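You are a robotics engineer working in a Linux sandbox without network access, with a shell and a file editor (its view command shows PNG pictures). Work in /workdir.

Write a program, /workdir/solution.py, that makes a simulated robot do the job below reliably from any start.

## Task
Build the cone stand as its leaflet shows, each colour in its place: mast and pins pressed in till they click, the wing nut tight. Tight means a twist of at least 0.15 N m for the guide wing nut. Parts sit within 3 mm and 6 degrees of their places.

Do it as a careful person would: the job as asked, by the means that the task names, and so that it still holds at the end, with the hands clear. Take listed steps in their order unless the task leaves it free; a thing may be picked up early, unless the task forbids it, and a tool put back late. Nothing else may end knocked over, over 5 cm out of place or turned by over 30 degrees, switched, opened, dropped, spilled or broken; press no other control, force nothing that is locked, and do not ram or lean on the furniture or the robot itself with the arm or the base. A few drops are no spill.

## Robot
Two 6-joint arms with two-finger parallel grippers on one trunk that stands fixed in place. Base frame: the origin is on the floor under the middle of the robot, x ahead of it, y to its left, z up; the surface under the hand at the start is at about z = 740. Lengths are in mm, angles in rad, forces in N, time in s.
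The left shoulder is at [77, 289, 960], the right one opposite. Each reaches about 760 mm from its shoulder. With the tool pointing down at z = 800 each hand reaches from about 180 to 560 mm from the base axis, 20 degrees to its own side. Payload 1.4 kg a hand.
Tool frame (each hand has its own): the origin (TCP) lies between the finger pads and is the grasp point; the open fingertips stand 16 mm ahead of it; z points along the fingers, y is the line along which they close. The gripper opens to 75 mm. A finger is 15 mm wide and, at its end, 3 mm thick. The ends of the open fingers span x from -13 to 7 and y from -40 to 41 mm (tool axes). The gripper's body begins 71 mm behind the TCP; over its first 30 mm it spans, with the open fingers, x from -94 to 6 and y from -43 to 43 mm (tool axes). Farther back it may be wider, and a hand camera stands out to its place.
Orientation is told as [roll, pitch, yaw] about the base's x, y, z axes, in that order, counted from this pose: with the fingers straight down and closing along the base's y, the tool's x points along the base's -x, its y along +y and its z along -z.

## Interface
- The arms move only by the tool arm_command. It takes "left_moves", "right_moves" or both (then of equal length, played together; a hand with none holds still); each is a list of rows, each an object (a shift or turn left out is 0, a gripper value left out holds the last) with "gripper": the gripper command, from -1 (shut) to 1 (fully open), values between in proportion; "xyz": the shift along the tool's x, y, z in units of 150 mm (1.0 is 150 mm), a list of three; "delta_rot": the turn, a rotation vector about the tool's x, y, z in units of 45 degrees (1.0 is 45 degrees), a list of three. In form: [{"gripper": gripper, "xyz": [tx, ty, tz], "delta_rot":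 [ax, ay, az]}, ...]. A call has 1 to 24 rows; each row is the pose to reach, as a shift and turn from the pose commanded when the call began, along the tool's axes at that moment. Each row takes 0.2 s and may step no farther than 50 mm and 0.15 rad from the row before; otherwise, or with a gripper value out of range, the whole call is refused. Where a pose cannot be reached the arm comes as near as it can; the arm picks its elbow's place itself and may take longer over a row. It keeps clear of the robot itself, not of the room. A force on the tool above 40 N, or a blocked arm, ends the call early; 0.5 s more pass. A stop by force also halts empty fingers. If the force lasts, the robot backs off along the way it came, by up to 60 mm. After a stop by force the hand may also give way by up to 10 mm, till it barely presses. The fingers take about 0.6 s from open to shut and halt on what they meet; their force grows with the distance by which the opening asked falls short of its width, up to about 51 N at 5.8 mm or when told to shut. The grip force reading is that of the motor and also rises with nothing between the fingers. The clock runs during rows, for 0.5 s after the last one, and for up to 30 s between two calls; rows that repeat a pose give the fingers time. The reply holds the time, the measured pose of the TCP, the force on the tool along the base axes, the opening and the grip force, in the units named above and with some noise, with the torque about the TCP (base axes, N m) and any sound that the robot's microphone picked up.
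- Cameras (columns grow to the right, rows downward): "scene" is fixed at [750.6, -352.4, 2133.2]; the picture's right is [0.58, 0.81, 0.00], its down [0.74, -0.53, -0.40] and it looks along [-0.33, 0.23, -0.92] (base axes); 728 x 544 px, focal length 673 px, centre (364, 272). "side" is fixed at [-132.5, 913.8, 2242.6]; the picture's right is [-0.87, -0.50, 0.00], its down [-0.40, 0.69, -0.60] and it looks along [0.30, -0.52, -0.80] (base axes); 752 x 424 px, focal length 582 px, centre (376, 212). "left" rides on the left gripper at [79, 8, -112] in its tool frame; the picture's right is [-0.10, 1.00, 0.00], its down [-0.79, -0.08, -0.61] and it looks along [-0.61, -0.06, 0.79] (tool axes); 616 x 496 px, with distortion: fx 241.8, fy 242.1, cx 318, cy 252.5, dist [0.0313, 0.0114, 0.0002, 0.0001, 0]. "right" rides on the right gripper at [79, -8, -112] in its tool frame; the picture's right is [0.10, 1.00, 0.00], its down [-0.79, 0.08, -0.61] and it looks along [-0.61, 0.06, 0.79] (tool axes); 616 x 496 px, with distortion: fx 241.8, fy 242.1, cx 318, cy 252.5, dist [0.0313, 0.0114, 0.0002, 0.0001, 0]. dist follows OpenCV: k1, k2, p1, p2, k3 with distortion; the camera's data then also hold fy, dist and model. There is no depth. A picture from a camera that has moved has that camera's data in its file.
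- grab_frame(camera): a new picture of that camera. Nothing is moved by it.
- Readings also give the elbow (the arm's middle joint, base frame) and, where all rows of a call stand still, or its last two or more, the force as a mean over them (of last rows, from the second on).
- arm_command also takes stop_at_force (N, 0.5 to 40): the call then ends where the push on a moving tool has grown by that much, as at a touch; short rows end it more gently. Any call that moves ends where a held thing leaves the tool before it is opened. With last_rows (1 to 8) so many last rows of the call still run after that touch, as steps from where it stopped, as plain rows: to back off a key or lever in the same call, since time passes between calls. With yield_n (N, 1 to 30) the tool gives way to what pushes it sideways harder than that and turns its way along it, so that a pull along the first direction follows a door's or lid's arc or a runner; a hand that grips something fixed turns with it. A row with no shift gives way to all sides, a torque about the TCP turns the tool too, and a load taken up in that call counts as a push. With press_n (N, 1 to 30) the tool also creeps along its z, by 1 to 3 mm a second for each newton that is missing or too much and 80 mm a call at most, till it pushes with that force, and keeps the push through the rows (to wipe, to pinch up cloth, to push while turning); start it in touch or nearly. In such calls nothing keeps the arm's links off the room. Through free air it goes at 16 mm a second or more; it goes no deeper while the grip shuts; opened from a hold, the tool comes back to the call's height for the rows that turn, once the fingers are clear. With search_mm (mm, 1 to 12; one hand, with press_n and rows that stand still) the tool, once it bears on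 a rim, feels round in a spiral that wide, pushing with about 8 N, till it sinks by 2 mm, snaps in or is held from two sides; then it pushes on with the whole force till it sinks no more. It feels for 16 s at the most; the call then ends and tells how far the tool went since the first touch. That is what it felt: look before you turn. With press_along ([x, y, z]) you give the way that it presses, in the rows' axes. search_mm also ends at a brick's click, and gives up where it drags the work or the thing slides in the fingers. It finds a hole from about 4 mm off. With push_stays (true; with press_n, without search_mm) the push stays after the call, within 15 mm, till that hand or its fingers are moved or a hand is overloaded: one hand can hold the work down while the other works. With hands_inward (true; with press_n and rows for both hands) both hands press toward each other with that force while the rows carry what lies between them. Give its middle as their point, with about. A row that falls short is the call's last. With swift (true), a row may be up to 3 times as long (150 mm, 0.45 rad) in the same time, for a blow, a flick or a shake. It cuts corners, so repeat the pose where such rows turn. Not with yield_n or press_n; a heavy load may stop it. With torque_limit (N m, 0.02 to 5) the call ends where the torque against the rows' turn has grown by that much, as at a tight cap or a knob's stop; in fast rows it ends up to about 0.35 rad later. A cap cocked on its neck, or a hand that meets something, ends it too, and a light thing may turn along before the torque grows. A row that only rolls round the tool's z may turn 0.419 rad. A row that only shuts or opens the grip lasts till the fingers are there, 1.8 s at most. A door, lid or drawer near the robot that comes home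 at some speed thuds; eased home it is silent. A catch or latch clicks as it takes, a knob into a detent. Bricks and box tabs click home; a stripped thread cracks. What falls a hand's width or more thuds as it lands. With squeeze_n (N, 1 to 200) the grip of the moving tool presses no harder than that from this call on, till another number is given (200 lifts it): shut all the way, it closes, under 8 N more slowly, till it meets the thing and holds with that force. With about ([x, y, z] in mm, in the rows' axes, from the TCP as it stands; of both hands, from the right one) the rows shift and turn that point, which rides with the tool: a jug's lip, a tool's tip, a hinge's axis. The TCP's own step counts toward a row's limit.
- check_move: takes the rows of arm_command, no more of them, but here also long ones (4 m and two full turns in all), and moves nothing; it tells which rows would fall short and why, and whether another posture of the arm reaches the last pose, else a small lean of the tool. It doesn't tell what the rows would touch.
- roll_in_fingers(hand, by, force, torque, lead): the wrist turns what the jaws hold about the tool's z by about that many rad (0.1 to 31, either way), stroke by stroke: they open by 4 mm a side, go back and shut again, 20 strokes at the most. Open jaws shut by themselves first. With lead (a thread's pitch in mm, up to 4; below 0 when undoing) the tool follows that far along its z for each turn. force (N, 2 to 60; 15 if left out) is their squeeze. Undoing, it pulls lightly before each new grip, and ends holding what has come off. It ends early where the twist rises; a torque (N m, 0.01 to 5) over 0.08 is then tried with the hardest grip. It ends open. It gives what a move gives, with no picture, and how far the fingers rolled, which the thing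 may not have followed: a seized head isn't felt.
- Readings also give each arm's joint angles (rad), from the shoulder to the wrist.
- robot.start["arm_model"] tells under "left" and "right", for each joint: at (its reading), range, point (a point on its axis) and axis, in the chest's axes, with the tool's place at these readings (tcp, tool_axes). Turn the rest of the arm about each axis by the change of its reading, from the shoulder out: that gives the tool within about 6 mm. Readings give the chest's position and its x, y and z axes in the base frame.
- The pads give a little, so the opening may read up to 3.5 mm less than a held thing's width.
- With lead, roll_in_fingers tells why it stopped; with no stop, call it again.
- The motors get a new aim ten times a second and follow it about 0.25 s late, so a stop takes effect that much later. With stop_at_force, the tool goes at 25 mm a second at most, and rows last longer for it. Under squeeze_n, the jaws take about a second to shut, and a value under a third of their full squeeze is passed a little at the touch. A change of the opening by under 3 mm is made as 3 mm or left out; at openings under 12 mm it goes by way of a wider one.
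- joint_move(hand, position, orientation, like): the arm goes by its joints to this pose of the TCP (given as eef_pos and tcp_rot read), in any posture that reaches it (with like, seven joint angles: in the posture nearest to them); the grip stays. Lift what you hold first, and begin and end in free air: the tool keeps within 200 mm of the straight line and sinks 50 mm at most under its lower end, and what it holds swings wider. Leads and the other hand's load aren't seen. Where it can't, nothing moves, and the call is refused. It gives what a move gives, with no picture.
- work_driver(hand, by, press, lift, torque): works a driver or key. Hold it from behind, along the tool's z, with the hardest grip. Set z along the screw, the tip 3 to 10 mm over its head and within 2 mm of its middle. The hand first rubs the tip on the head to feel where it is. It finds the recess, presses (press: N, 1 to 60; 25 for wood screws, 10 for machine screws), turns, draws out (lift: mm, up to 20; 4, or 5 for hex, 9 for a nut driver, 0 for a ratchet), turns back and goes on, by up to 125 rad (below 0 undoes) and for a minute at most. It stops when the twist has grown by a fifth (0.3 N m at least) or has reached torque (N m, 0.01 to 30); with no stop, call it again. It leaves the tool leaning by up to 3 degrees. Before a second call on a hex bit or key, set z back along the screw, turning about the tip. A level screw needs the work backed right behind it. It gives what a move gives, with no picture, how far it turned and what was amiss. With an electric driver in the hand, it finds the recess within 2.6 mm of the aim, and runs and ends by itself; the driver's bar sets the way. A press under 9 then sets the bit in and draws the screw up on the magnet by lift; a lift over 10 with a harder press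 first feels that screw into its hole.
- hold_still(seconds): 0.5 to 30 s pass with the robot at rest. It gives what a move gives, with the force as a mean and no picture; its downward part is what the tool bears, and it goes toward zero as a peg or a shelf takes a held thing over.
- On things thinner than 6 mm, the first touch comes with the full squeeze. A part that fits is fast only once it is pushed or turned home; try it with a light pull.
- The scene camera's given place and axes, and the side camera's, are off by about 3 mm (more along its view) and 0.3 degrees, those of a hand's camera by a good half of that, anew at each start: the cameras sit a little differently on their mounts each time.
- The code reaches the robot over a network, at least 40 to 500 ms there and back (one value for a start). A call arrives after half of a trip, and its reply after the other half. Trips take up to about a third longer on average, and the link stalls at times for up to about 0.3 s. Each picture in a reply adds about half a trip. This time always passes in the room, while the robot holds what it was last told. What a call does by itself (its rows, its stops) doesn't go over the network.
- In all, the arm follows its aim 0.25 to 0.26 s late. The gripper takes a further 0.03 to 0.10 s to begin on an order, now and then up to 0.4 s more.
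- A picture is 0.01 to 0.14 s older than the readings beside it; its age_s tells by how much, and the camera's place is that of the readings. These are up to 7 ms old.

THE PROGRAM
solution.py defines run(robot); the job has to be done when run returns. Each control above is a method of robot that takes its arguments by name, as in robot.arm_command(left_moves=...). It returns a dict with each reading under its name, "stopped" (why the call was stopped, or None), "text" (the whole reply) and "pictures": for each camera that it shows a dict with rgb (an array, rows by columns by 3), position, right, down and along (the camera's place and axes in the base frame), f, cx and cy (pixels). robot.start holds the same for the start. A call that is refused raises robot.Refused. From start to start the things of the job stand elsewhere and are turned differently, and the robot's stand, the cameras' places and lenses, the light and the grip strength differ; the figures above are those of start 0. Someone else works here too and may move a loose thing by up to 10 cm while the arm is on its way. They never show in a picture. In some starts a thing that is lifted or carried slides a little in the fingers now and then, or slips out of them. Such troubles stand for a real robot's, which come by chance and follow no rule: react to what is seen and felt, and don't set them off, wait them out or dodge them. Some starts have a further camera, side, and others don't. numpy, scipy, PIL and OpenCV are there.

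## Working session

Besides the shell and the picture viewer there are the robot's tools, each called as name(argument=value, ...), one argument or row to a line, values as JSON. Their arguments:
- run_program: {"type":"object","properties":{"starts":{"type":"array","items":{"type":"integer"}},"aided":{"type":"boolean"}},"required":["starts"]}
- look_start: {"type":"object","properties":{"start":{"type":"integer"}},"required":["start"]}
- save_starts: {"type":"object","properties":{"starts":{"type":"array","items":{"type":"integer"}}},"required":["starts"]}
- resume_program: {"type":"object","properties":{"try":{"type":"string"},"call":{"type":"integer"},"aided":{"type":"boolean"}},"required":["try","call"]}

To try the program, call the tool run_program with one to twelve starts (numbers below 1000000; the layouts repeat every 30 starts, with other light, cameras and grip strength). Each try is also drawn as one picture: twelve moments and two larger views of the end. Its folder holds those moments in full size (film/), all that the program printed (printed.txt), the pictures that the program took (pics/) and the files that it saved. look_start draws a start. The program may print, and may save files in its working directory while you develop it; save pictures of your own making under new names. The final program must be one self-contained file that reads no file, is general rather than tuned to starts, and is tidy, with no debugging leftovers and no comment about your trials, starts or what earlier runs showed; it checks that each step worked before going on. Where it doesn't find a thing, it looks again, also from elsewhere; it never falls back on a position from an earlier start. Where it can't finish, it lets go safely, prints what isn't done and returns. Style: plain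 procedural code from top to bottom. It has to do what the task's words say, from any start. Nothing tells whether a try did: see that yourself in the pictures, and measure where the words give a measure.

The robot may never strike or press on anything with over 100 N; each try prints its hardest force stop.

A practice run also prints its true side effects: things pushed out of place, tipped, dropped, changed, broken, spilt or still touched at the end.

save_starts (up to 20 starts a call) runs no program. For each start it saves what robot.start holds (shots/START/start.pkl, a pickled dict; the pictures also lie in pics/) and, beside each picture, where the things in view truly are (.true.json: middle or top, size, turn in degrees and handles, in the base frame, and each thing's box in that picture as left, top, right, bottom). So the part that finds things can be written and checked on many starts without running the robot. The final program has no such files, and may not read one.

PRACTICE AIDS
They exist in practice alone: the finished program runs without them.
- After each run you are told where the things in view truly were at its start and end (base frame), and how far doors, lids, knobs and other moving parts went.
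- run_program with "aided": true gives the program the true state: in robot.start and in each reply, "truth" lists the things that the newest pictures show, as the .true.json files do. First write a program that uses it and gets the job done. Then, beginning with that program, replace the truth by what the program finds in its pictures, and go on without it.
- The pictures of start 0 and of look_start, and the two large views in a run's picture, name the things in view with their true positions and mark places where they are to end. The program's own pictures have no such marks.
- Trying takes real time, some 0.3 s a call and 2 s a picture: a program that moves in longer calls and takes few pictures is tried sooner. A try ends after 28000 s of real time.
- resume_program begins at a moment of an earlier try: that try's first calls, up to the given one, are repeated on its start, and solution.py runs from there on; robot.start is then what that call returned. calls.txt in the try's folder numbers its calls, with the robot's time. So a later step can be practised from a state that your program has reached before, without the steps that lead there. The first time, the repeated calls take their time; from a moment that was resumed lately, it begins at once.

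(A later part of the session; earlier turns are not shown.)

```bash
cd /workdir && cat src/c_vision.py
```

```text
# ---------------------------------------------------------------- the filter: arms, cameras and things

ARM_GUESS = np.array([[0, 0, 0, 0, 0, 0], [0, 0.1, 0.05, 0.4, 0.7, 0], [0.15, 0.06, 0.04, 0.03, 0.08, 0.04], [0] * 6]) * DEG
ARM_DOUBT = np.array([[0.8, 1, 1, 2, 2, 2], [0.001, 0.1, 0.15, 0.3, 0.5, 0.3], [0.06] * 6, [0.05, 0.05, 0.06, 0.08, 0.08, 0.08]]) * DEG
PLAY = ARM_GUESS[2]


def doubt(along, about):
    """Six standard deviations from mm and degrees."""
    return np.r_[np.broadcast_to(along, 3), np.broadcast_to(about, 3) * DEG]


def reserve(sigmas):
    count = len(world.cov)
    world.cov = np.pad(world.cov, (0, len(sigmas)))
    world.cov[count:, count:] = np.diag(np.square(sigmas))
    return slice(count, count + len(sigmas))


def add_frame(local, sigmas, parent=None, **fields):
    frame = Record(local=local, parent=parent, slot=reserve(sigmas), **fields)
    world.frames.append(frame)
    return frame


def add_thing(kind, local=None, sigmas=np.zeros(6), parent=None):
    """Something with a shape. It has no pose till it is found."""
    thing = add_frame(local, sigmas, parent, kind=kind, model=MODELS[kind], built=False, last_seen=None)
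    world.things.append(thing)
    return thing


def known(*kinds):
    return [thing for thing in world.things if thing.local is not None and (thing.kind in kinds or not kinds)]


def put(thing, local, sigmas, parent=None):
    """Forgets what was known of the thing's pose and starts anew."""
    thing.local, thing.parent = local, parent
    world.cov[thing.slot], world.cov[:, thing.slot] = 0, 0
    loosen(thing, sigmas)


def loosen(thing, sigmas, about=np.eye(4)):
    """Adds doubt to the thing's pose, in the axes of a frame that sits at about in it."""
    spread = carry_over(inverse(about)) * sigmas
    world.cov[thing.slot, thing.slot] += spread @ spread.T


def error_terms(arm, q):
    """What each row of an arm's errors is multiplied by: offset, sag, play, the rest."""
    return np.stack([1 + 0 * q, weight_torques(arm.hand, q), -arm.slack + 0 * q, 1 + 0 * q], -2)


def true_joints(arm, q):
    return q + np.sum(error_terms(arm, q) * arm.errors, -2)


def readings_for(arm, joints):
    """What the joints read when they truly stand at these angles."""
    q = 2 * joints - true_joints(arm, joints)
    return q + joints - true_joints(arm, q)


def true_links(arm, joints):
    return links(arm.hand, joints, arm.shoulder.local)


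def joints_at(arm, T):
    """The true joint angles that put the tool at T."""
    return solve_joints(arm.hand, inverse(arm.shoulder.local) @ T @ inverse(arm.tool.local))


def pose(frame):
    if frame is None:
        return np.eye(4)
    if frame in world.arms.values():
        return true_links(frame, true_joints(frame, frame.q))[6]
    return pose(frame.parent) @ frame.local


def sway(frame):
    """How the frame moves, in its own axes, with each unknown of the filter."""
    if frame is None:
        return np.zeros((6, len(world.cov)))
    if frame in world.arms.values():
        local = inverse(frame.shoulder.local) @ pose(frame)
        out = carry_over(local) @ sway(frame.shoulder)
        J = np.kron(np.eye(2), local[:3, :3].T) @ jacobian(frame.hand, true_joints(frame, frame.q))
        out[:, frame.slot] = np.hstack([J * term for term in error_terms(frame, frame.q)])
        return out
    out = carry_over(frame.local) @ sway(frame.parent)
    out[:, frame.slot] += np.eye(6)
    return out


def correct(change):
    for arm in world.arms.values():
        arm.errors = arm.errors + change[arm.slot].reshape(4, 6)
    for frame in world.frames:
        if frame.local is not None:
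            frame.local = frame.local @ step_pose(change[frame.slot])


def tie(thing, rows):
    """Makes the error of the thing's pose the one that these rows give."""
    world.cov[thing.slot] = rows @ world.cov
    world.cov[:, thing.slot] = world.cov @ rows.T


def attach(thing, parent, alike=np.eye(4)):
    """From now on the thing moves with that parent. Its own axes may be turned by a turn that leaves it alike."""
    local = inverse(pose(parent)) @ pose(thing) @ alike
    tie(thing, carry_over(alike) @ sway(thing) - carry_over(local) @ sway(parent))
    thing.local, thing.parent = local, parent


def assume(thing, other, local, sigmas, about=np.eye(4)):
    """Takes in that the thing sits at local in the other frame, as far as these doubts go in the axes at about."""
    now = inverse(pose(other)) @ pose(thing)
    rows = carry_over(about) @ (sway(thing) - carry_over(now) @ sway(other))
    gain = world.cov @ rows.T @ np.linalg.inv(rows @ world.cov @ rows.T + np.diag(np.square(sigmas)))
    correct(gain @ pose_step(inverse(now @ about) @ local @ about))
    world.cov -= gain @ rows @ world.cov
    world.cov = (world.cov + world.cov.T) / 2


def put_seen(thing, T, sigmas, camera):
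    """Like put, for a thing that this camera saw lying on the table: it shares the camera's error."""
    ray = T[:3, 3] - pose(camera)[:3, 3]
    level = np.diag([1.0, 1, 1, 0, 0, 1])
    level[:3, Z] -= ray / ray[Z]
    to_base = np.kron(np.eye(2), T[:3, :3])
    thing.local, thing.parent = T, None
    tie(thing, to_base.T @ level @ to_base @ carry_over(inverse(pose(camera)) @ T) @ sway(camera))
    loosen(thing, sigmas)


def note_joints(arm, q):
    """Takes in a reading of the joints. What is known of the arm's lesser errors fades as it moves."""
    moved_by = q - arm.q
    arm.slack = np.clip(arm.slack + moved_by / PLAY, -1, 1)
    kept = np.exp(-np.linalg.norm(moved_by) / 0.6 - np.minimum(abs(moved_by) / (0.5 * DEG), 1) * 0.1)
    rest = slice(arm.slot.stop - 6, arm.slot.stop)
    arm.errors[3] *= kept
    world.cov[rest] *= kept[:, None]
    world.cov[:, rest] *= kept
    world.cov[rest, rest] += np.diag((1 - kept ** 2) * ARM_DOUBT[3] ** 2)
    arm.q, arm.lead = q, arm.lead - moved_by


def note(reply):
    """Takes in the readings of a reply."""
    for hand, arm in world.arms.items():
        T = shift(*np.subtract(reply[hand + '_eef_pos'], SHOULDER[hand]))
        T[:3, :3] = Rotation.from_euler('xyz', reply[hand + '_tcp_rot']).as_matrix() @ turn(Y, np.pi)[:3, :3]
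        q = solve_joints(hand, T)
        note_joints(arm, np.delete(reply[hand + '_joint angles'], 2) if np.isnan(q).any() else q)
        arm.opening = float(reply[hand + '_width'])
        arm.force = np.array(reply[hand + '_ft_force'], float)
        arm.moment = np.array(reply[hand + '_moment'], float)
        for side, tip in zip((1, -1), arm.fingers):
            tip.local = shift(y=side * arm.opening / 2) @ np.diag([1.0, side, 1, 1])
    return reply


def given_pose(data):
    u, _, v = np.linalg.svd(np.array([data['right'], data['down'], data['along']]).T)
    T = shift(*data['position'])
    T[:3, :3] = u @ v
    return T


def set_up(robot):
    world.__dict__.update(robot=robot, cov=np.zeros((0, 0)), frames=[], things=[], arms={}, cameras={},
                          random=np.random.default_rng(0), variety=0.0, clicks=0)
    for hand in SIDE:
        arm = Record(hand=hand, q=np.delete(robot.start[hand + '_joint angles'], 2), slack=np.zeros(6),
                     lead=np.zeros(6), errors=ARM_GUESS.copy(), slot=reserve(ARM_DOUBT.ravel()), load=None,
                     grip_point=np.zeros(3))
        arm.shoulder = add_frame(shift(*SHOULDER[hand]), doubt(6.0, 0.7))
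        arm.tool = add_frame(np.eye(4), doubt(2.5, 0.8), arm)
        arm.fingers = [Record(model=MODELS['finger'], kind='finger') for _ in range(2)]
        world.arms[hand] = arm
    note(robot.start)
    for name, data in robot.start['pictures'].items():
        if name in SIDE:
            arm = world.arms[name]
            mount = inverse(true_links(arm, arm.q)[6]) @ given_pose(data)
            world.cameras[name] = add_frame(mount, doubt(1.2, 0.15), arm.tool, gain=None, mount=mount)
        else:
            world.cameras[name] = add_frame(given_pose(data), doubt(3.0, 0.25), gain=None)
    add_thing('trunk', np.eye(4))


# ---------------------------------------------------------------- pictures

TABLE_RGB = np.array([92.0, 108.0, 133.0])
COLOURS = {  # mean and spread of log(red / green), log(blue / green) and log brightness
    'table': ((-0.15, 0.2, 4.68), (0.03, 0.04, 0.35)),
    'base': ((-0.065, -0.02, 4.8), (0.03, 0.04, 0.45)),
    'wood': ((0.16, -0.28, 4.7), (0.045, 0.08, 0.4)),
    'cream': ((-0.01, -0.08, 5.2), (0.03, 0.045, 0.35)),
    'paper': ((-0.02, 0.02, 5.1), (0.03, 0.04, 0.4)),
    'red': ((1.0, 0.09, 4.33), (0.25, 0.12, 0.5)),
    'green': ((-0.6, -0.32, 4.5), (0.17, 0.1, 0.5)),
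    'gold': ((0.25, -0.72, 4.45), (0.08, 0.2, 0.5)),
    'blue': ((-0.27, 0.53, 4.15), (0.1, 0.11, 0.5)),
    'white': ((-0.04, 0.03, 4.9), (0.03, 0.035, 0.45)),
    'black': ((-0.04, 0.08, 3.8), (0.06, 0.09, 0.3)),
    'brass': ((0.22, -0.7, 4.3), (0.08, 0.18, 0.7)),
}


def project(picture, points):
    """Pixels of points given in the camera's frame."""
    lens = picture.lens
    flat = points[..., :2] / np.maximum(points[..., 2:], 1)
    square = np.minimum(np.sum(flat * flat, -1, keepdims=True), 4)
    return flat * (1 + lens.k[0] * square + lens.k[1] * square ** 2) * lens.f + lens.centre


def read_at(image, pixels):
    columns = np.clip(pixels[..., 0] + 0.5, 0, image.shape[1] - 1).astype(int)
    return image[np.clip(pixels[..., 1] + 0.5, 0, image.shape[0] - 1).astype(int), columns]


def in_sight(picture, points, pixels):
    """Inside the picture and not behind the robot."""
    return (points[..., Z] > 25) & (points[..., Z] < read_at(picture.depth, pixels))


def hidden_by(thing, eyes, points, shrink):
    """Which lines of sight pass through the thing."""
    T = inverse(pose(thing))
    eyes, rays = apply(T, eyes + 0 * points), (points - eyes) @ T[:3, :3].T
    shape = thing.model
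    nearest = np.clip(np.sum(rays * (shape.middle - eyes), 1) / np.sum(rays * rays, 1), 0, 1)
    close = np.linalg.norm(eyes + rays * nearest[:, None] - shape.middle, axis=1) < shape.radius
    toward = rays[close] @ shape.planes[:, :3].T
    meets = (shape.planes[:, 3] - shrink - eyes[close] @ shape.planes[:, :3].T) / np.where(abs(toward) < 1e-9, 1e-9, toward)
    enters = np.maximum.reduceat(np.where(toward < 0, meets, 0), shape.firsts, 1)
    leaves = np.minimum.reduceat(np.where(toward > -1e-9, meets, 1), shape.firsts, 1)
    close[close] = (np.maximum(enters, 0) < np.minimum(leaves, 1)).any(1)
    return close


def robot_balls(arm):
    frames = true_links(arm, true_joints(arm, arm.q))
    balls = hand_balls(arm.hand, arm.opening)
    centres, radii = arm_balls(frames)
    return np.vstack([apply(pose(arm.tool), balls[:, :3]), centres]), np.r_[balls[:, 3], radii]


def robot_depth(picture):
    """For each pixel, the depth from which on the robot hides things. The border counts as hidden."""
    depth = np.full(picture.rgb.shape[:2], np.inf, np.float32)
    centres, radii = (np.concatenate(part) for part in zip(*map(robot_balls, world.arms.values())))
    centres = apply(inverse(picture.pose), centres)
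    for i in np.argsort(-centres[:, Z]):
        x, y, z = centres[i]
        if z > radii[i] + 12 and np.hypot(x, y) < 1.7 * z + radii[i]:
            size = (radii[i] + 1.0) * picture.lens.f[0] * np.linalg.norm(centres[i]) / z ** 2 + 1
            cv2.circle(depth, [int(v) for v in project(picture, centres[i]).round()], int(size + 0.5), z - radii[i], -1)
    depth[:4], depth[-4:], depth[:, :4], depth[:, -4:] = 0, 0, 0, 0
    return depth


def tints(rgb):
    logs = np.log(rgb + 8)
    return np.stack([logs[..., 0] - logs[..., 1], logs[..., 2] - logs[..., 1], logs.mean(-1)], -1)


def balance(picture):
    """Gains that give the table top, the commonest colour on the table's plane, its usual look."""
    camera = picture.camera
    tables = known('table')
    x, y = np.meshgrid(np.linspace(-1, 1, 36), np.linspace(-1, 1, 36))
    grid = np.c_[x.ravel(), y.ravel(), 0 * x.ravel()]
    spots = apply(pose(tables[0]), grid * (400, 410, 0) + (415, -425, 0)) if tables else grid * (320, 380, 0) + (540, -30, TABLE)
    seen = apply(inverse(picture.pose), spots)
    pixels = project(picture, seen)
    free = in_sight(picture, seen, pixels)
    for thing in known():
        free[free] = ~hidden_by(thing, picture.pose[:3, 3], spots[free] + (0, 0, 1), -6 * (thing.kind != 'table'))
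    if free.sum() < 30:
        return camera.gain if camera.gain is not None else np.ones(3)
    colours = read_at(cv2.blur(picture.rgb, (3, 3)), pixels[free])
    scaled = tints(colours) / (0.035, 0.045, 0.35)
    alike = np.linalg.norm(scaled[:, None] - scaled, axis=2) < 1
    camera.gain = TABLE_RGB / np.maximum(np.median(colours[alike[alike.sum(1).argmax()]], 0), 5)
    return camera.gain


def develop(name, data):
    lens = Record(f=np.array([data['f'], data.get('fy', data['f'])]), centre=np.array([data['cx'], data['cy']]),
                  k=data.get('dist', (0, 0)))
    camera = world.cameras[name]
    if name in SIDE:
        q = solve_joints(name, inverse(shift(*SHOULDER[name])) @ given_pose(data) @ inverse(camera.mount))
        if abs(q - world.arms[name].q).max() > 0.8 * DEG:
            note_joints(world.arms[name], q)
    picture = Record(name=name, camera=camera, lens=lens, pose=pose(camera), rgb=data['rgb'].astype(np.float32), maps={})
    picture.depth = robot_depth(picture)
    picture.rgb *= balance(picture).astype(np.float32)
    picture.tints = tints(cv2.GaussianBlur(picture.rgb, (0, 0), 0.6))
    return picture


def photograph(*names):
    return [develop(name, world.robot.grab_frame(camera=name)['pictures'][name]) for name in names]


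def oddness(picture):
    """Bare metal has no colour of its own: it is what stands out from the floor round it."""
    half = int(np.clip(30 * picture.lens.f[0] / (picture.pose[Z, 3] - TABLE), 5, 45))
    floor = tints(cv2.medianBlur(np.clip(picture.rgb, 0, 255).astype(np.uint8), 2 * half + 1).astype(np.float32))
    change = (picture.tints - floor) / np.float32((0.07, 0.09, 0.25))
    contrast = np.sum(np.square(change), -1)
    shaded = np.maximum(likeness(picture, 'wood'), 0.8 * likeness(picture, 'table')) * np.clip(2 - change[..., 2], 0.4, 1)
    coloured = np.max([likeness(picture, 'red'), likeness(picture, 'green'), 0.8 * shaded], 0)
    return contrast ** 2 / (1 + contrast ** 2) * (1 - coloured)


def likeness(picture, colour, blur=0):
    """For each pixel, from 0 to 1, how well it has that colour."""
    if (colour, blur) not in picture.maps:
        if blur:
            alike = cv2.GaussianBlur(likeness(picture, colour), (0, 0), blur)
        elif colour.startswith('not '):
            alike = 1 - likeness(picture, colour[4:])
        elif colour == 'chrome':
            alike = likeness(picture, 'steel')
        elif colour == 'steel':
            alike = oddness(picture)
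        else:
            mean, spread = np.array(COLOURS[colour], np.float32)
            alike = 1 / (1 + (np.sum(np.square((picture.tints - mean) / spread), -1) / 6) ** 3)
        picture.maps[colour, blur] = alike
< truncated lines 342-456 >
...es[order[0]]


def root(cov):
    values, vectors = np.linalg.eigh(cov)
    return vectors * np.sqrt(np.maximum(values, 0))


def nudge(rows, step):
    """Corrects the filter's values, not its doubts, so that these rows make that step."""
    correct(world.cov @ rows.T @ np.linalg.lstsq(rows @ world.cov @ rows.T, step, rcond=1e-12)[0])


def aim_roughly(picture):
    """Finds the pose of a camera that may be off by many pixels."""
    rows = sway(picture.camera)
    spread = root(rows @ world.cov @ rows.T)
    angle = np.linalg.norm(spread[3:5]) + np.linalg.norm(spread[:2]) / 400
    if angle * picture.lens.f[0] < 5:
        return
    mark_taken(picture, ())
    marks = [(thing, inverse(picture.pose) @ pose(thing)) for thing in known()
             if thing.kind not in ('table', 'pin', 'washer', 'nut') and thing.model.paint]

    def score(steps, scale):
        cameras = picture.pose @ inverse(step_pose(steps))
        return sum(match([picture], thing.model, cameras @ view, 0.6 * scale * angle * np.linalg.norm(view[:3, 3]))
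                   for thing, view in marks)

    nudge(rows, climb(score, spread, rounds=7, count=200)[0])
    picture.pose = pose(picture.camera)


def home_in(thing, pictures, sigmas, about=np.eye(4)):
    """If the thing matches the pictures clearly better close by, moves it there and loosens its pose."""
    start = pose(thing) @ about
    for picture in pictures:
        mark_taken(picture, ())
    reach = np.linalg.norm(sigmas[:3]) + 0.5 * np.linalg.norm(sigmas[3:]) * thing.model.radius

    def score(steps, scale):
        return (match(pictures, thing.model, start @ step_pose(steps) @ inverse(about), 0.4 * reach * scale)
                - 0.004 * np.sum(np.square(steps / (sigmas + 1e-9)), 1))

    step, best = climb(score, np.diag(sigmas), rounds=8)
    gain = best - score(np.zeros((1, 6)), 0.06)[0]
    log('  home', thing.kind, '%.2f gain %.2f' % (best, gain), step / doubt(1, 1))
    if gain > 0.08:
        thing.local = thing.local @ about @ step_pose(step) @ inverse(about)
        loosen(thing, 0.6 * sigmas, about)


def edge_peaks(picture, pixels, normals, reach):
    """Offsets and strengths of the three clearest edges along each normal."""
    steps = np.arange(-2 * reach - 4, 2 * reach + 5) * 0.5
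    profile = 0
    for aside in (-1, 0, 1):
        at = (pixels[:, None] + steps[:, None] * normals[:, None] + aside * normals[:, None, ::-1] * (-1, 1)).astype(np.float32)
        profile = profile + cv2.remap(picture.rgb, at[..., 0], at[..., 1], cv2.INTER_CUBIC, borderMode=cv2.BORDER_REPLICATE) / 3
    taps = np.arange(-3, 4) * 0.5
    kernel = taps * np.exp(-taps ** 2 / 0.845)
    slope = np.linalg.norm(cv2.filter2D(profile, -1, (kernel / (kernel @ taps))[None].astype(np.float32)), axis=2)[:, 3:-3]
    before, here, after = slope[:, :-2], slope[:, 1:-1], slope[:, 2:]
    peaks = np.where((here > before) & (here >= after), here, 0)
    offsets = steps[4:-4] + 0.25 * (before - after) / np.minimum(before - 2 * here + after, -1e-6)
    order = np.argsort(-peaks, 1)[:, :3]
    return np.take_along_axis(offsets, order, 1), np.take_along_axis(peaks, order, 1)


def trace(sight):
    """Pixels, normals and weights of a sight's samples, and how they move with the thing's pose."""
    view = sight.view @ step_pose(sight.step)
    points = sight.samples[:, :3]
    seen = apply(view, points)
    pixels = project(sight.picture, seen)
    along = project(sight.picture, apply(view, points + sight.samples[:, 3:])) - pixels
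    normals = unit(along[:, ::-1] * (1, -1))
    moves = np.stack([np.sum((project(sight.picture, seen + 0.01 * axis) - pixels) * normals, 1) / 0.01
                      for axis in view[:3, :3].T], 1)
    sight.pixels, sight.normals, sight.weights = pixels, normals, np.minimum(np.linalg.norm(along, axis=1) / 2, 1)
    sight.moves = np.hstack([moves, np.cross(points, moves)])


def sights_of(picture, things):
    """The edges that the picture should show, thing by thing."""
    eye = picture.pose[:3, 3]
    marks = [(thing, pose(thing), sway(thing), np.eye(4)) for thing in things]
    arm = world.arms.get(picture.name)
    if arm and not arm.load and arm.opening > 20:
        marks += [(tip, pose(arm.tool), sway(arm.tool), tip.local) for tip in arm.fingers]
    sights = []
    for thing, T, rows, inner in marks:
        view = inverse(picture.pose) @ T
        samples, facing = outline(thing.model, inverse(view @ inner)[:3, 3])
        samples = np.hstack([apply(inner, samples[:, :3]), samples[:, 3:] @ inner[:3, :3].T])
        if thing.kind != 'finger':
            seen = apply(view, samples[:, :3])
            facing &= in_sight(picture, seen, project(picture, seen)) & (abs(apply(T, samples[:, :3])[:, Z] - TABLE + 14) > 15.3)
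        if facing.sum() >= 8:
            sights.append(Record(picture=picture, thing=thing, view=view, samples=samples[facing], step=np.zeros(6),
                                 rows=rows - carry_over(view) @ sway(picture.camera), points=apply(T, samples[facing, :3])))
    if not sights:
        return []
    points = np.vstack([sight.points for sight in sights])
    covered = np.any([hidden_by(thing, eye, points, 0.4) for thing in known()], 0)
    for sight, lost in zip(sights, np.split(covered, np.cumsum([len(sight.points) for sight in sights]))):
        sight.samples = sight.samples[~lost]
    return [sight for sight in sights if len(sight.samples) >= 8]


def sight_floor(sight):
    """The doubt that stays however many samples agree, since light and blur shift whole edges."""
    centre = sight.samples[:, :3].mean(0)
    ray = centre - inverse(sight.view)[:3, 3]
    distance = np.linalg.norm(ray)
    spread = sight.pixels - sight.pixels.mean(0)
    size, width = np.sqrt(np.mean(spread ** 2)) + 1, np.mean(abs(np.sum(spread * sight.normals, 1))) + 1
    axes = shift(*centre)
    axes[:3, :3] = np.linalg.svd(ray[None])[2][::-1].T
    axes[:3, X] *= np.linalg.det(axes[:3, :3])
    across = distance / sight.picture.lens.f[0]
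    floor = carry_over(inverse(axes)) * 0.2 * np.array([across, across, distance / width, 2 / size, 2 / size, 0.7 / size])
    return floor @ floor.T


def fit(pictures, things=None, trial=False):
    """Fits the filter to pictures of one moment, unless it is a trial. Returns for each thing how well and how much it was seen."""
    things = known() if things is None else things
    sights = [sight for picture in pictures for sight in sights_of(picture, [t for t in things if t.kind not in ROUGH])]
    if not sights:
        return {}
    rows = np.vstack([sight.rows for sight in sights])
    prior = rows @ world.cov @ rows.T
    for i, sight in enumerate(sights):
        sight.block = slice(6 * i, 6 * i + 6)
        trace(sight)
        prior[sight.block, sight.block] += sight_floor(sight)
        sight.spread = np.sqrt(np.sum(sight.moves @ prior[sight.block, sight.block] * sight.moves, 1)).clip(0.5, 5)
        sight.trusted = True
    scales = [scale for scale in (1, 0.6, 0.35, 0.2) if scale * max(sight.spread.max() for sight in sights) > 0.8] + [0, 0]
    for last, scale in enumerate(scales, 1 - len(scales)):
        for sight in sights:
            trace(sight)
            sight.kernel = np.maximum(scale * sight.spread, 0.55)[:, None]
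            offsets, strengths = edge_peaks(sight.picture, sight.pixels, sight.normals, int(2 * sight.kernel.max() + 1.5))
            sight.offsets = offsets + (sight.moves @ sight.step)[:, None]
            sight.merits = np.clip((strengths - 3) / 10, 0, 1) * strengths / np.maximum(strengths[:, :1], 1e-6)
        for _ in range(3):
            certainty, pull = np.zeros(prior.shape), np.zeros(len(prior))
            for sight in sights:
                odds = sight.merits * np.exp(-0.5 * ((sight.offsets - (sight.moves @ sight.step)[:, None]) / sight.kernel) ** 2)
                odds /= odds.sum(1, keepdims=True) + 0.1
                sight.quality = odds.sum(1) @ sight.weights / (sight.weights.sum() + 1e-6)
                sight.trusted &= last < 0 or sight.quality > 0.33
                weights = sight.trusted * 0.3 * sight.weights / sight.kernel[:, 0] ** 2
                certainty[sight.block, sight.block] = sight.moves.T @ (sight.moves * (weights * odds.sum(1))[:, None])
                pull[sight.block] = sight.moves.T @ (weights * np.sum(odds * sight.offsets, 1))
            system = np.eye(len(prior)) + certainty @ prior
            lever = np.linalg.solve(system, pull)
            for sight in sights:
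                sight.step = prior[sight.block] @ lever
    if not trial:
        gain = world.cov @ rows.T
        correct(gain @ lever)
        world.cov -= gain @ np.linalg.solve(system, certainty) @ gain.T
        world.cov = (world.cov + world.cov.T) / 2
    verdicts = {}
    for picture in pictures:
        picture.pose, picture.sights = pose(picture.camera), [sight for sight in sights if sight.picture is picture]
    for sight in sights:
        good, amount = verdicts.get(sight.thing, (0, 0))
        verdicts[sight.thing] = (good + sight.quality * sight.weights.sum(), amount + sight.weights.sum())
    return {thing: (good / (amount + 1e-6), amount) for thing, (good, amount) in verdicts.items()}


ROUGH = ('table', 'leaflet', 'neighbours', 'trunk')


# ---------------------------------------------------------------- searching

def floor_under(points, without=None):
    """The height of the table, or of the deck that lies on it, under these points."""
    height = np.full(points.shape[:-1], TABLE)
    for thing in known():
        if thing.model.deck and thing is not without:
            half_x, half_y, top = thing.model.deck
            local = apply(inverse(pose(thing)), points)
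            height = np.where((abs(local[..., X]) < half_x) & (abs(local[..., Y]) < half_y), TABLE + top, height)
    return height


def laid_down(thing, poses):
    """The poses, raised or lowered till the thing touches what is under it."""
    skin = apply(poses, thing.model.skin)
    floor = TABLE if thing.model.deck or thing.kind in ROUGH else floor_under(skin, thing)
    return shift(z=np.max(floor - skin[..., Z], -1) - 30 * (thing.kind == 'table')) @ poses


def on_table(points):
    local = apply(inverse(pose(known('table')[0])), points)
    return (abs(local[..., X] - 415) < 407) & (abs(local[..., Y] + 437) < 429)


def search(thing, pictures, centre, radius, rests=None, yaws=None, seeds=6):
    """Looks for the thing lying about. Returns guesses (score, pose, doubts), the best one first."""
    shape = thing.model
    centred = shift(*-shape.middle)
    pitch = float(np.clip(shape.radius / 9, 3, 12)) if thing.kind not in ('mast', 'guide', 'rack', 'pin') else 5.0
    x, y = np.meshgrid(*[np.arange(-r, r + 1, pitch) for r in np.broadcast_to(radius, 2)])
    places = np.c_[x.ravel(), y.ravel(), 0 * x.ravel()] + (*centre[:2], 0)
    fixture = shape.deck or thing.kind in ROUGH
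    places = places if fixture else places[on_table(places)]
    places[:, Z] = TABLE if fixture else floor_under(places, thing)
    for picture in pictures:
        mark_taken(picture, [other for other in known() if other is not thing and other.kind not in ('table', 'neighbours')
                             and not (other.kind == 'rack' and thing.kind in ('mast', 'guide'))])
    found = []
    for rest in (shape.rests if rests is None else rests) if len(places) else ():
        period = 2 * np.pi / (1 if abs(rest[Z, Z]) < 0.999 else shape.repeats or 1e9)
        turns = np.arange(0, period, np.clip(1.3 * pitch / shape.radius, 3 * DEG, 20 * DEG)) if yaws is None else yaws
        lying = shift(z=-apply(rest @ centred, shape.skin)[:, Z].min() - 30 * (thing.kind == 'table')) @ rest @ centred
        height = (lying @ np.r_[shape.middle, 1])[Z]
        fits = 0
        for picture in pictures:
            points = apply(inverse(picture.pose), places + (0, 0, height))
            pixels = project(picture, points)
            size = int(np.clip(0.3 * shape.radius * picture.lens.f[0] / np.abs(points[:, Z]).mean(), 2, 12))
            hints = cv2.dilate(likeness(picture, next(iter(shape.paint)), 1) * ~picture.taken, np.ones((size, size)))
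            fits = fits + read_at(hints, pixels) * in_sight(picture, points, pixels)
        likely = places if fixture else places[fits > 0.4 * fits.max()]
        likely = likely[world.random.permutation(len(likely))[:6000]]
        for yaw in turns if len(likely) else ():
            poses = shift(*likely.T) @ turn(Z, yaw) @ lying
            scores = in_lots(lambda lot: sum(colour_match(picture, shape, lot, blur_for(picture, likely[0], pitch / 2), 24)
                                             for picture in pictures), poses)
            poses = poses[np.argsort(-scores)[:30 + 1500 // len(turns)]]
            scores = match(pictures, shape, poses, pitch / 2)
            found += [(scores[i], poses[i].copy(), rest, height) for i in np.argsort(-scores)[:3 + 40 // len(turns)]]
    chosen = []
    for _, T, rest, height in sorted(found, key=lambda entry: -entry[0]):
        if len(chosen) < seeds and all(mismatch(shape, T, other) > 0.35 * min(shape.radius, 60) for other, _, _ in chosen):
            chosen.append((T, rest, height))
    return sorted((settle_guess(thing, pictures, *guess, pitch) for guess in chosen), key=lambda entry: -entry[0])


def mismatch(shape, A, B):
    """How far apart two poses of a shape are."""
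    return np.linalg.norm(apply(A, shape.skin[::5]) - apply(B, shape.skin[::5]), axis=1).mean()


def settle_guess(thing, pictures, T, rest, height, pitch):
    """Refines a guess. A thing may lean where it lies at the edge of a deck."""
    shape = thing.model
    middle = shift(*apply(T, shape.middle[None])[0])
    around = floor_under(apply(T, shape.skin[None] + 4 * round_about(4)[:, None]), thing)
    leans = np.ptp(around) > 0 and not shape.deck and thing.kind not in ('mast', *ROUGH)
    spread = doubt((0.7 * pitch, 0.7 * pitch, 0), (10 * leans, 10 * leans, np.clip(50 * pitch / shape.radius, 2, 12)))

    def poses(steps):
        return laid_down(thing, middle @ step_pose(steps) @ inverse(middle) @ T)

    def score(steps, scale):
        tried = poses(steps)
        centres = apply(tried, shape.middle[None])[:, 0]
        propped = np.maximum(centres[:, Z] - height - floor_under(centres, thing), 0) * leans
        unusual = 0.1 * (rest is not shape.rests[0] and thing.kind != 'nut')
        return match(pictures, shape, tried, 0.7 * pitch * scale) - unusual - 0.005 * propped - 0.08 * np.hypot(steps[:, 3], steps[:, 4])

    step, best = climb(score, np.diag(spread), rounds=12 if leans else 6)
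    tilted = np.hypot(step[3], step[4]) > 5 * DEG
    step[3:5] *= tilted
    T = poses(step[None])[0]
    lean = 6 if tilted else 3 if leans or thing.kind == 'nut' else 0.15
    sigmas = doubt((2, 2, 0.1 + lean / 4), (lean, lean, np.clip(150 / shape.radius, 1, 6)))
    return best, T, np.concatenate([np.sqrt(T[:3, :3].T ** 2 @ half ** 2) for half in (sigmas[:3], sigmas[3:])])
```

```bash
cd /workdir && sed -n 340,460p src/c_vision.py
```

```text
            alike = 1 / (1 + (np.sum(np.square((picture.tints - mean) / spread), -1) / 6) ** 3)
        picture.maps[colour, blur] = alike
    return picture.maps[colour, blur]


def grain(picture, blur=0):
    """Edges as vectors of twice their angle, of length 1 on a clear edge."""
    if blur not in picture.maps:
        if blur:
            picture.maps[blur] = cv2.GaussianBlur(grain(picture), (0, 0), blur) * np.float32(np.hypot(1, 0.9 * blur))
        else:
            gx, gy = (cv2.Scharr(picture.rgb, -1, dx, 1 - dx) / 32 for dx in (1, 0))
            peak = cv2.dilate(np.sum(gx * gx + gy * gy, -1), np.ones((3, 3))) + 60
            picture.maps[blur] = np.dstack([np.sum(gx * gx - gy * gy, -1), np.sum(2 * gx * gy, -1)]) / peak[..., None]
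    return picture.maps[blur]


def outline(shape, eye, stride=1):
    """Edge samples (point, step) for one or many places of the eye, and which of them face it."""
    edges = shape.edges[::stride]
    sight = unit(eye[..., None, :] - edges[:, :3])
    samples = [np.broadcast_to(edges[:, :6] * (1, 1, 1, stride, stride, stride), eye.shape[:-1] + (len(edges), 6))]
    facing = [np.maximum(np.sum(sight * edges[:, 6:9], -1), np.sum(sight * edges[:, 9:], -1)) > 0.12]
    for z0, r0, z1, r1 in shape.cones:
        count = int(np.clip((z1 - z0) / 1.5 / stride, 2, 40))
        u = (np.arange(count) + 0.5) / count
        cosine = (r0 + (r1 - r0) * (eye[..., Z] - z0) / (z1 - z0)) / np.maximum(np.hypot(eye[..., X], eye[..., Y]), 1e-6)
        for side in (1, -1):
            angle = np.arctan2(eye[..., Y], eye[..., X]) + side * np.arccos(np.clip(cosine, -1, 1))
            out = np.stack([np.cos(angle), np.sin(angle), 0 * angle], -1)[..., None, :]
            foot, rise = r0 * out + (0, 0, z0), (r1 - r0) * out + (0, 0, z1 - z0)
            samples.append(np.concatenate([foot + u[:, None] * rise, rise / count + 0 * u[:, None]], -1))
            facing.append(np.repeat((abs(cosine) < 0.98)[..., None], count, -1))
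    return np.concatenate(samples, -2), np.concatenate(facing, -1)


def in_lots(function, poses):
    """Keeps the arrays small."""
    return np.concatenate([function(lot) for lot in np.array_split(poses, 1 + len(poses) // 300)])


def colour_match(picture, shape, poses, blur=0, most=60):
    """For each pose, from -1 to 1, whether the shape's faces have their colours. Chrome that mirrors the floor looks like it."""
    views = inverse(picture.pose) @ poses
    eyes = inverse(views)[:, None, :3, 3]
    total, weight = 0, 1e-6
    for colour, spots in shape.paint.items():
        spots = spots[::1 + len(spots) // most]
        sight = unit(eyes - spots[:, :3])
        facing = np.sum(sight * spots[:, 3:], -1)
        rising = np.sum((2 * facing[..., None] * spots[:, 3:] - sight) * poses[:, None, Z, :3], -1)
        facing = np.clip(facing, 0, 0.6) * (np.clip(0.5 + 3 * rising, -0.3, 1) if colour == 'chrome' else 1)
        points = apply(views, spots[:, :3])
        pixels = project(picture, points)
        counts = facing * in_sight(picture, points, pixels) * ~read_at(picture.taken, pixels)
        total = total + np.sum(counts * (2 * read_at(likeness(picture, colour, blur), pixels) - 1), 1)
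        weight = weight + abs(facing).sum(1)
    return total / weight


def edge_match(picture, shape, poses, blur=0):
    """For each pose, up to 1, whether the shape's edges are there."""
    views = inverse(picture.pose) @ poses
    samples, facing = outline(shape, inverse(views)[:, :3, 3], 1 + len(shape.edges) // 160)
    points = apply(views, samples[..., :3])
    pixels = project(picture, points)
    along = project(picture, apply(views, samples[..., :3] + samples[..., 3:])) - pixels
    length = np.linalg.norm(along, axis=-1) + 1e-6
    edge = read_at(grain(picture, blur), pixels)
    agrees = (edge[..., 0] * (along[..., 1] ** 2 - along[..., 0] ** 2) - 2 * edge[..., 1] * along[..., 0] * along[..., 1])
    weight = facing * np.sqrt(length)
    counts = weight * in_sight(picture, points, pixels) * ~read_at(picture.taken, pixels)
    return np.sum(counts * np.clip(agrees / length ** 2, -0.3, 1), 1) / (weight.sum(1) + 1e-6)


def mark_taken(picture, things):
    """Marks the pixels that these things account for. A deck stays free but for its edges."""
    taken = np.zeros(picture.depth.shape, np.uint8)
    for thing in things:
        view = inverse(picture.pose) @ pose(thing)
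        if thing.model.deck:
            samples, facing = outline(thing.model, inverse(view)[:3, 3])
            ends = apply(view, samples[facing, None, :3] + samples[facing, None, 3:] * np.array([[-0.5], [0.5]]))
            cv2.polylines(taken, project(picture, ends[ends[:, 0, Z] > 20]).round().astype(np.int32), False, 1, 2)
        for _, corners in thing.model.solids[bool(thing.model.deck):]:
            points = apply(view, corners + 8 * (thing.kind in ROUGH) * np.sign(corners - corners.mean(0)))
            if points[:, Z].min() > 20:
                hull = cv2.convexHull(project(picture, points).round().astype(np.int32))
                cv2.fillConvexPoly(taken, hull, 1)
                cv2.polylines(taken, [hull], True, 1, 2)
    picture.taken = taken > 0


def blur_for(picture, place, spread):
    """The blur that suits a search with this spread in mm."""
    pixels = spread * picture.lens.f[0] / np.linalg.norm(place - picture.pose[:3, 3])
    return (0, 1, 2, 4, 8)[np.searchsorted((1.2, 2.5, 5, 10), pixels)]


def match(pictures, shape, poses, spread=0.0):
    scores = 0
    for picture in pictures:
        blur = blur_for(picture, poses[0, :3, 3], spread)
        scores += in_lots(lambda lot: 0.5 * colour_match(picture, shape, lot, blur // 2) + edge_match(picture, shape, lot, blur), poses)
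    return scores / len(pictures)


def climb(score, spread, rounds=6, count=120):
    """The step, drawn ever more narrowly from this spread (a matrix), that scores best."""
    best = np.zeros(len(spread))
    for scale in np.geomspace(1, 0.06, rounds):
        steps = best + scale * world.random.normal(size=(count, spread.shape[1])) @ spread.T
        steps[0] = best
        scores = score(steps, scale)
        order = np.argsort(-scores)
        best = steps[order[:1 if scale < 0.07 else 4]].mean(0)
    return best, scores[order[0]]


def root(cov):
    values, vectors = np.linalg.eigh(cov)
```

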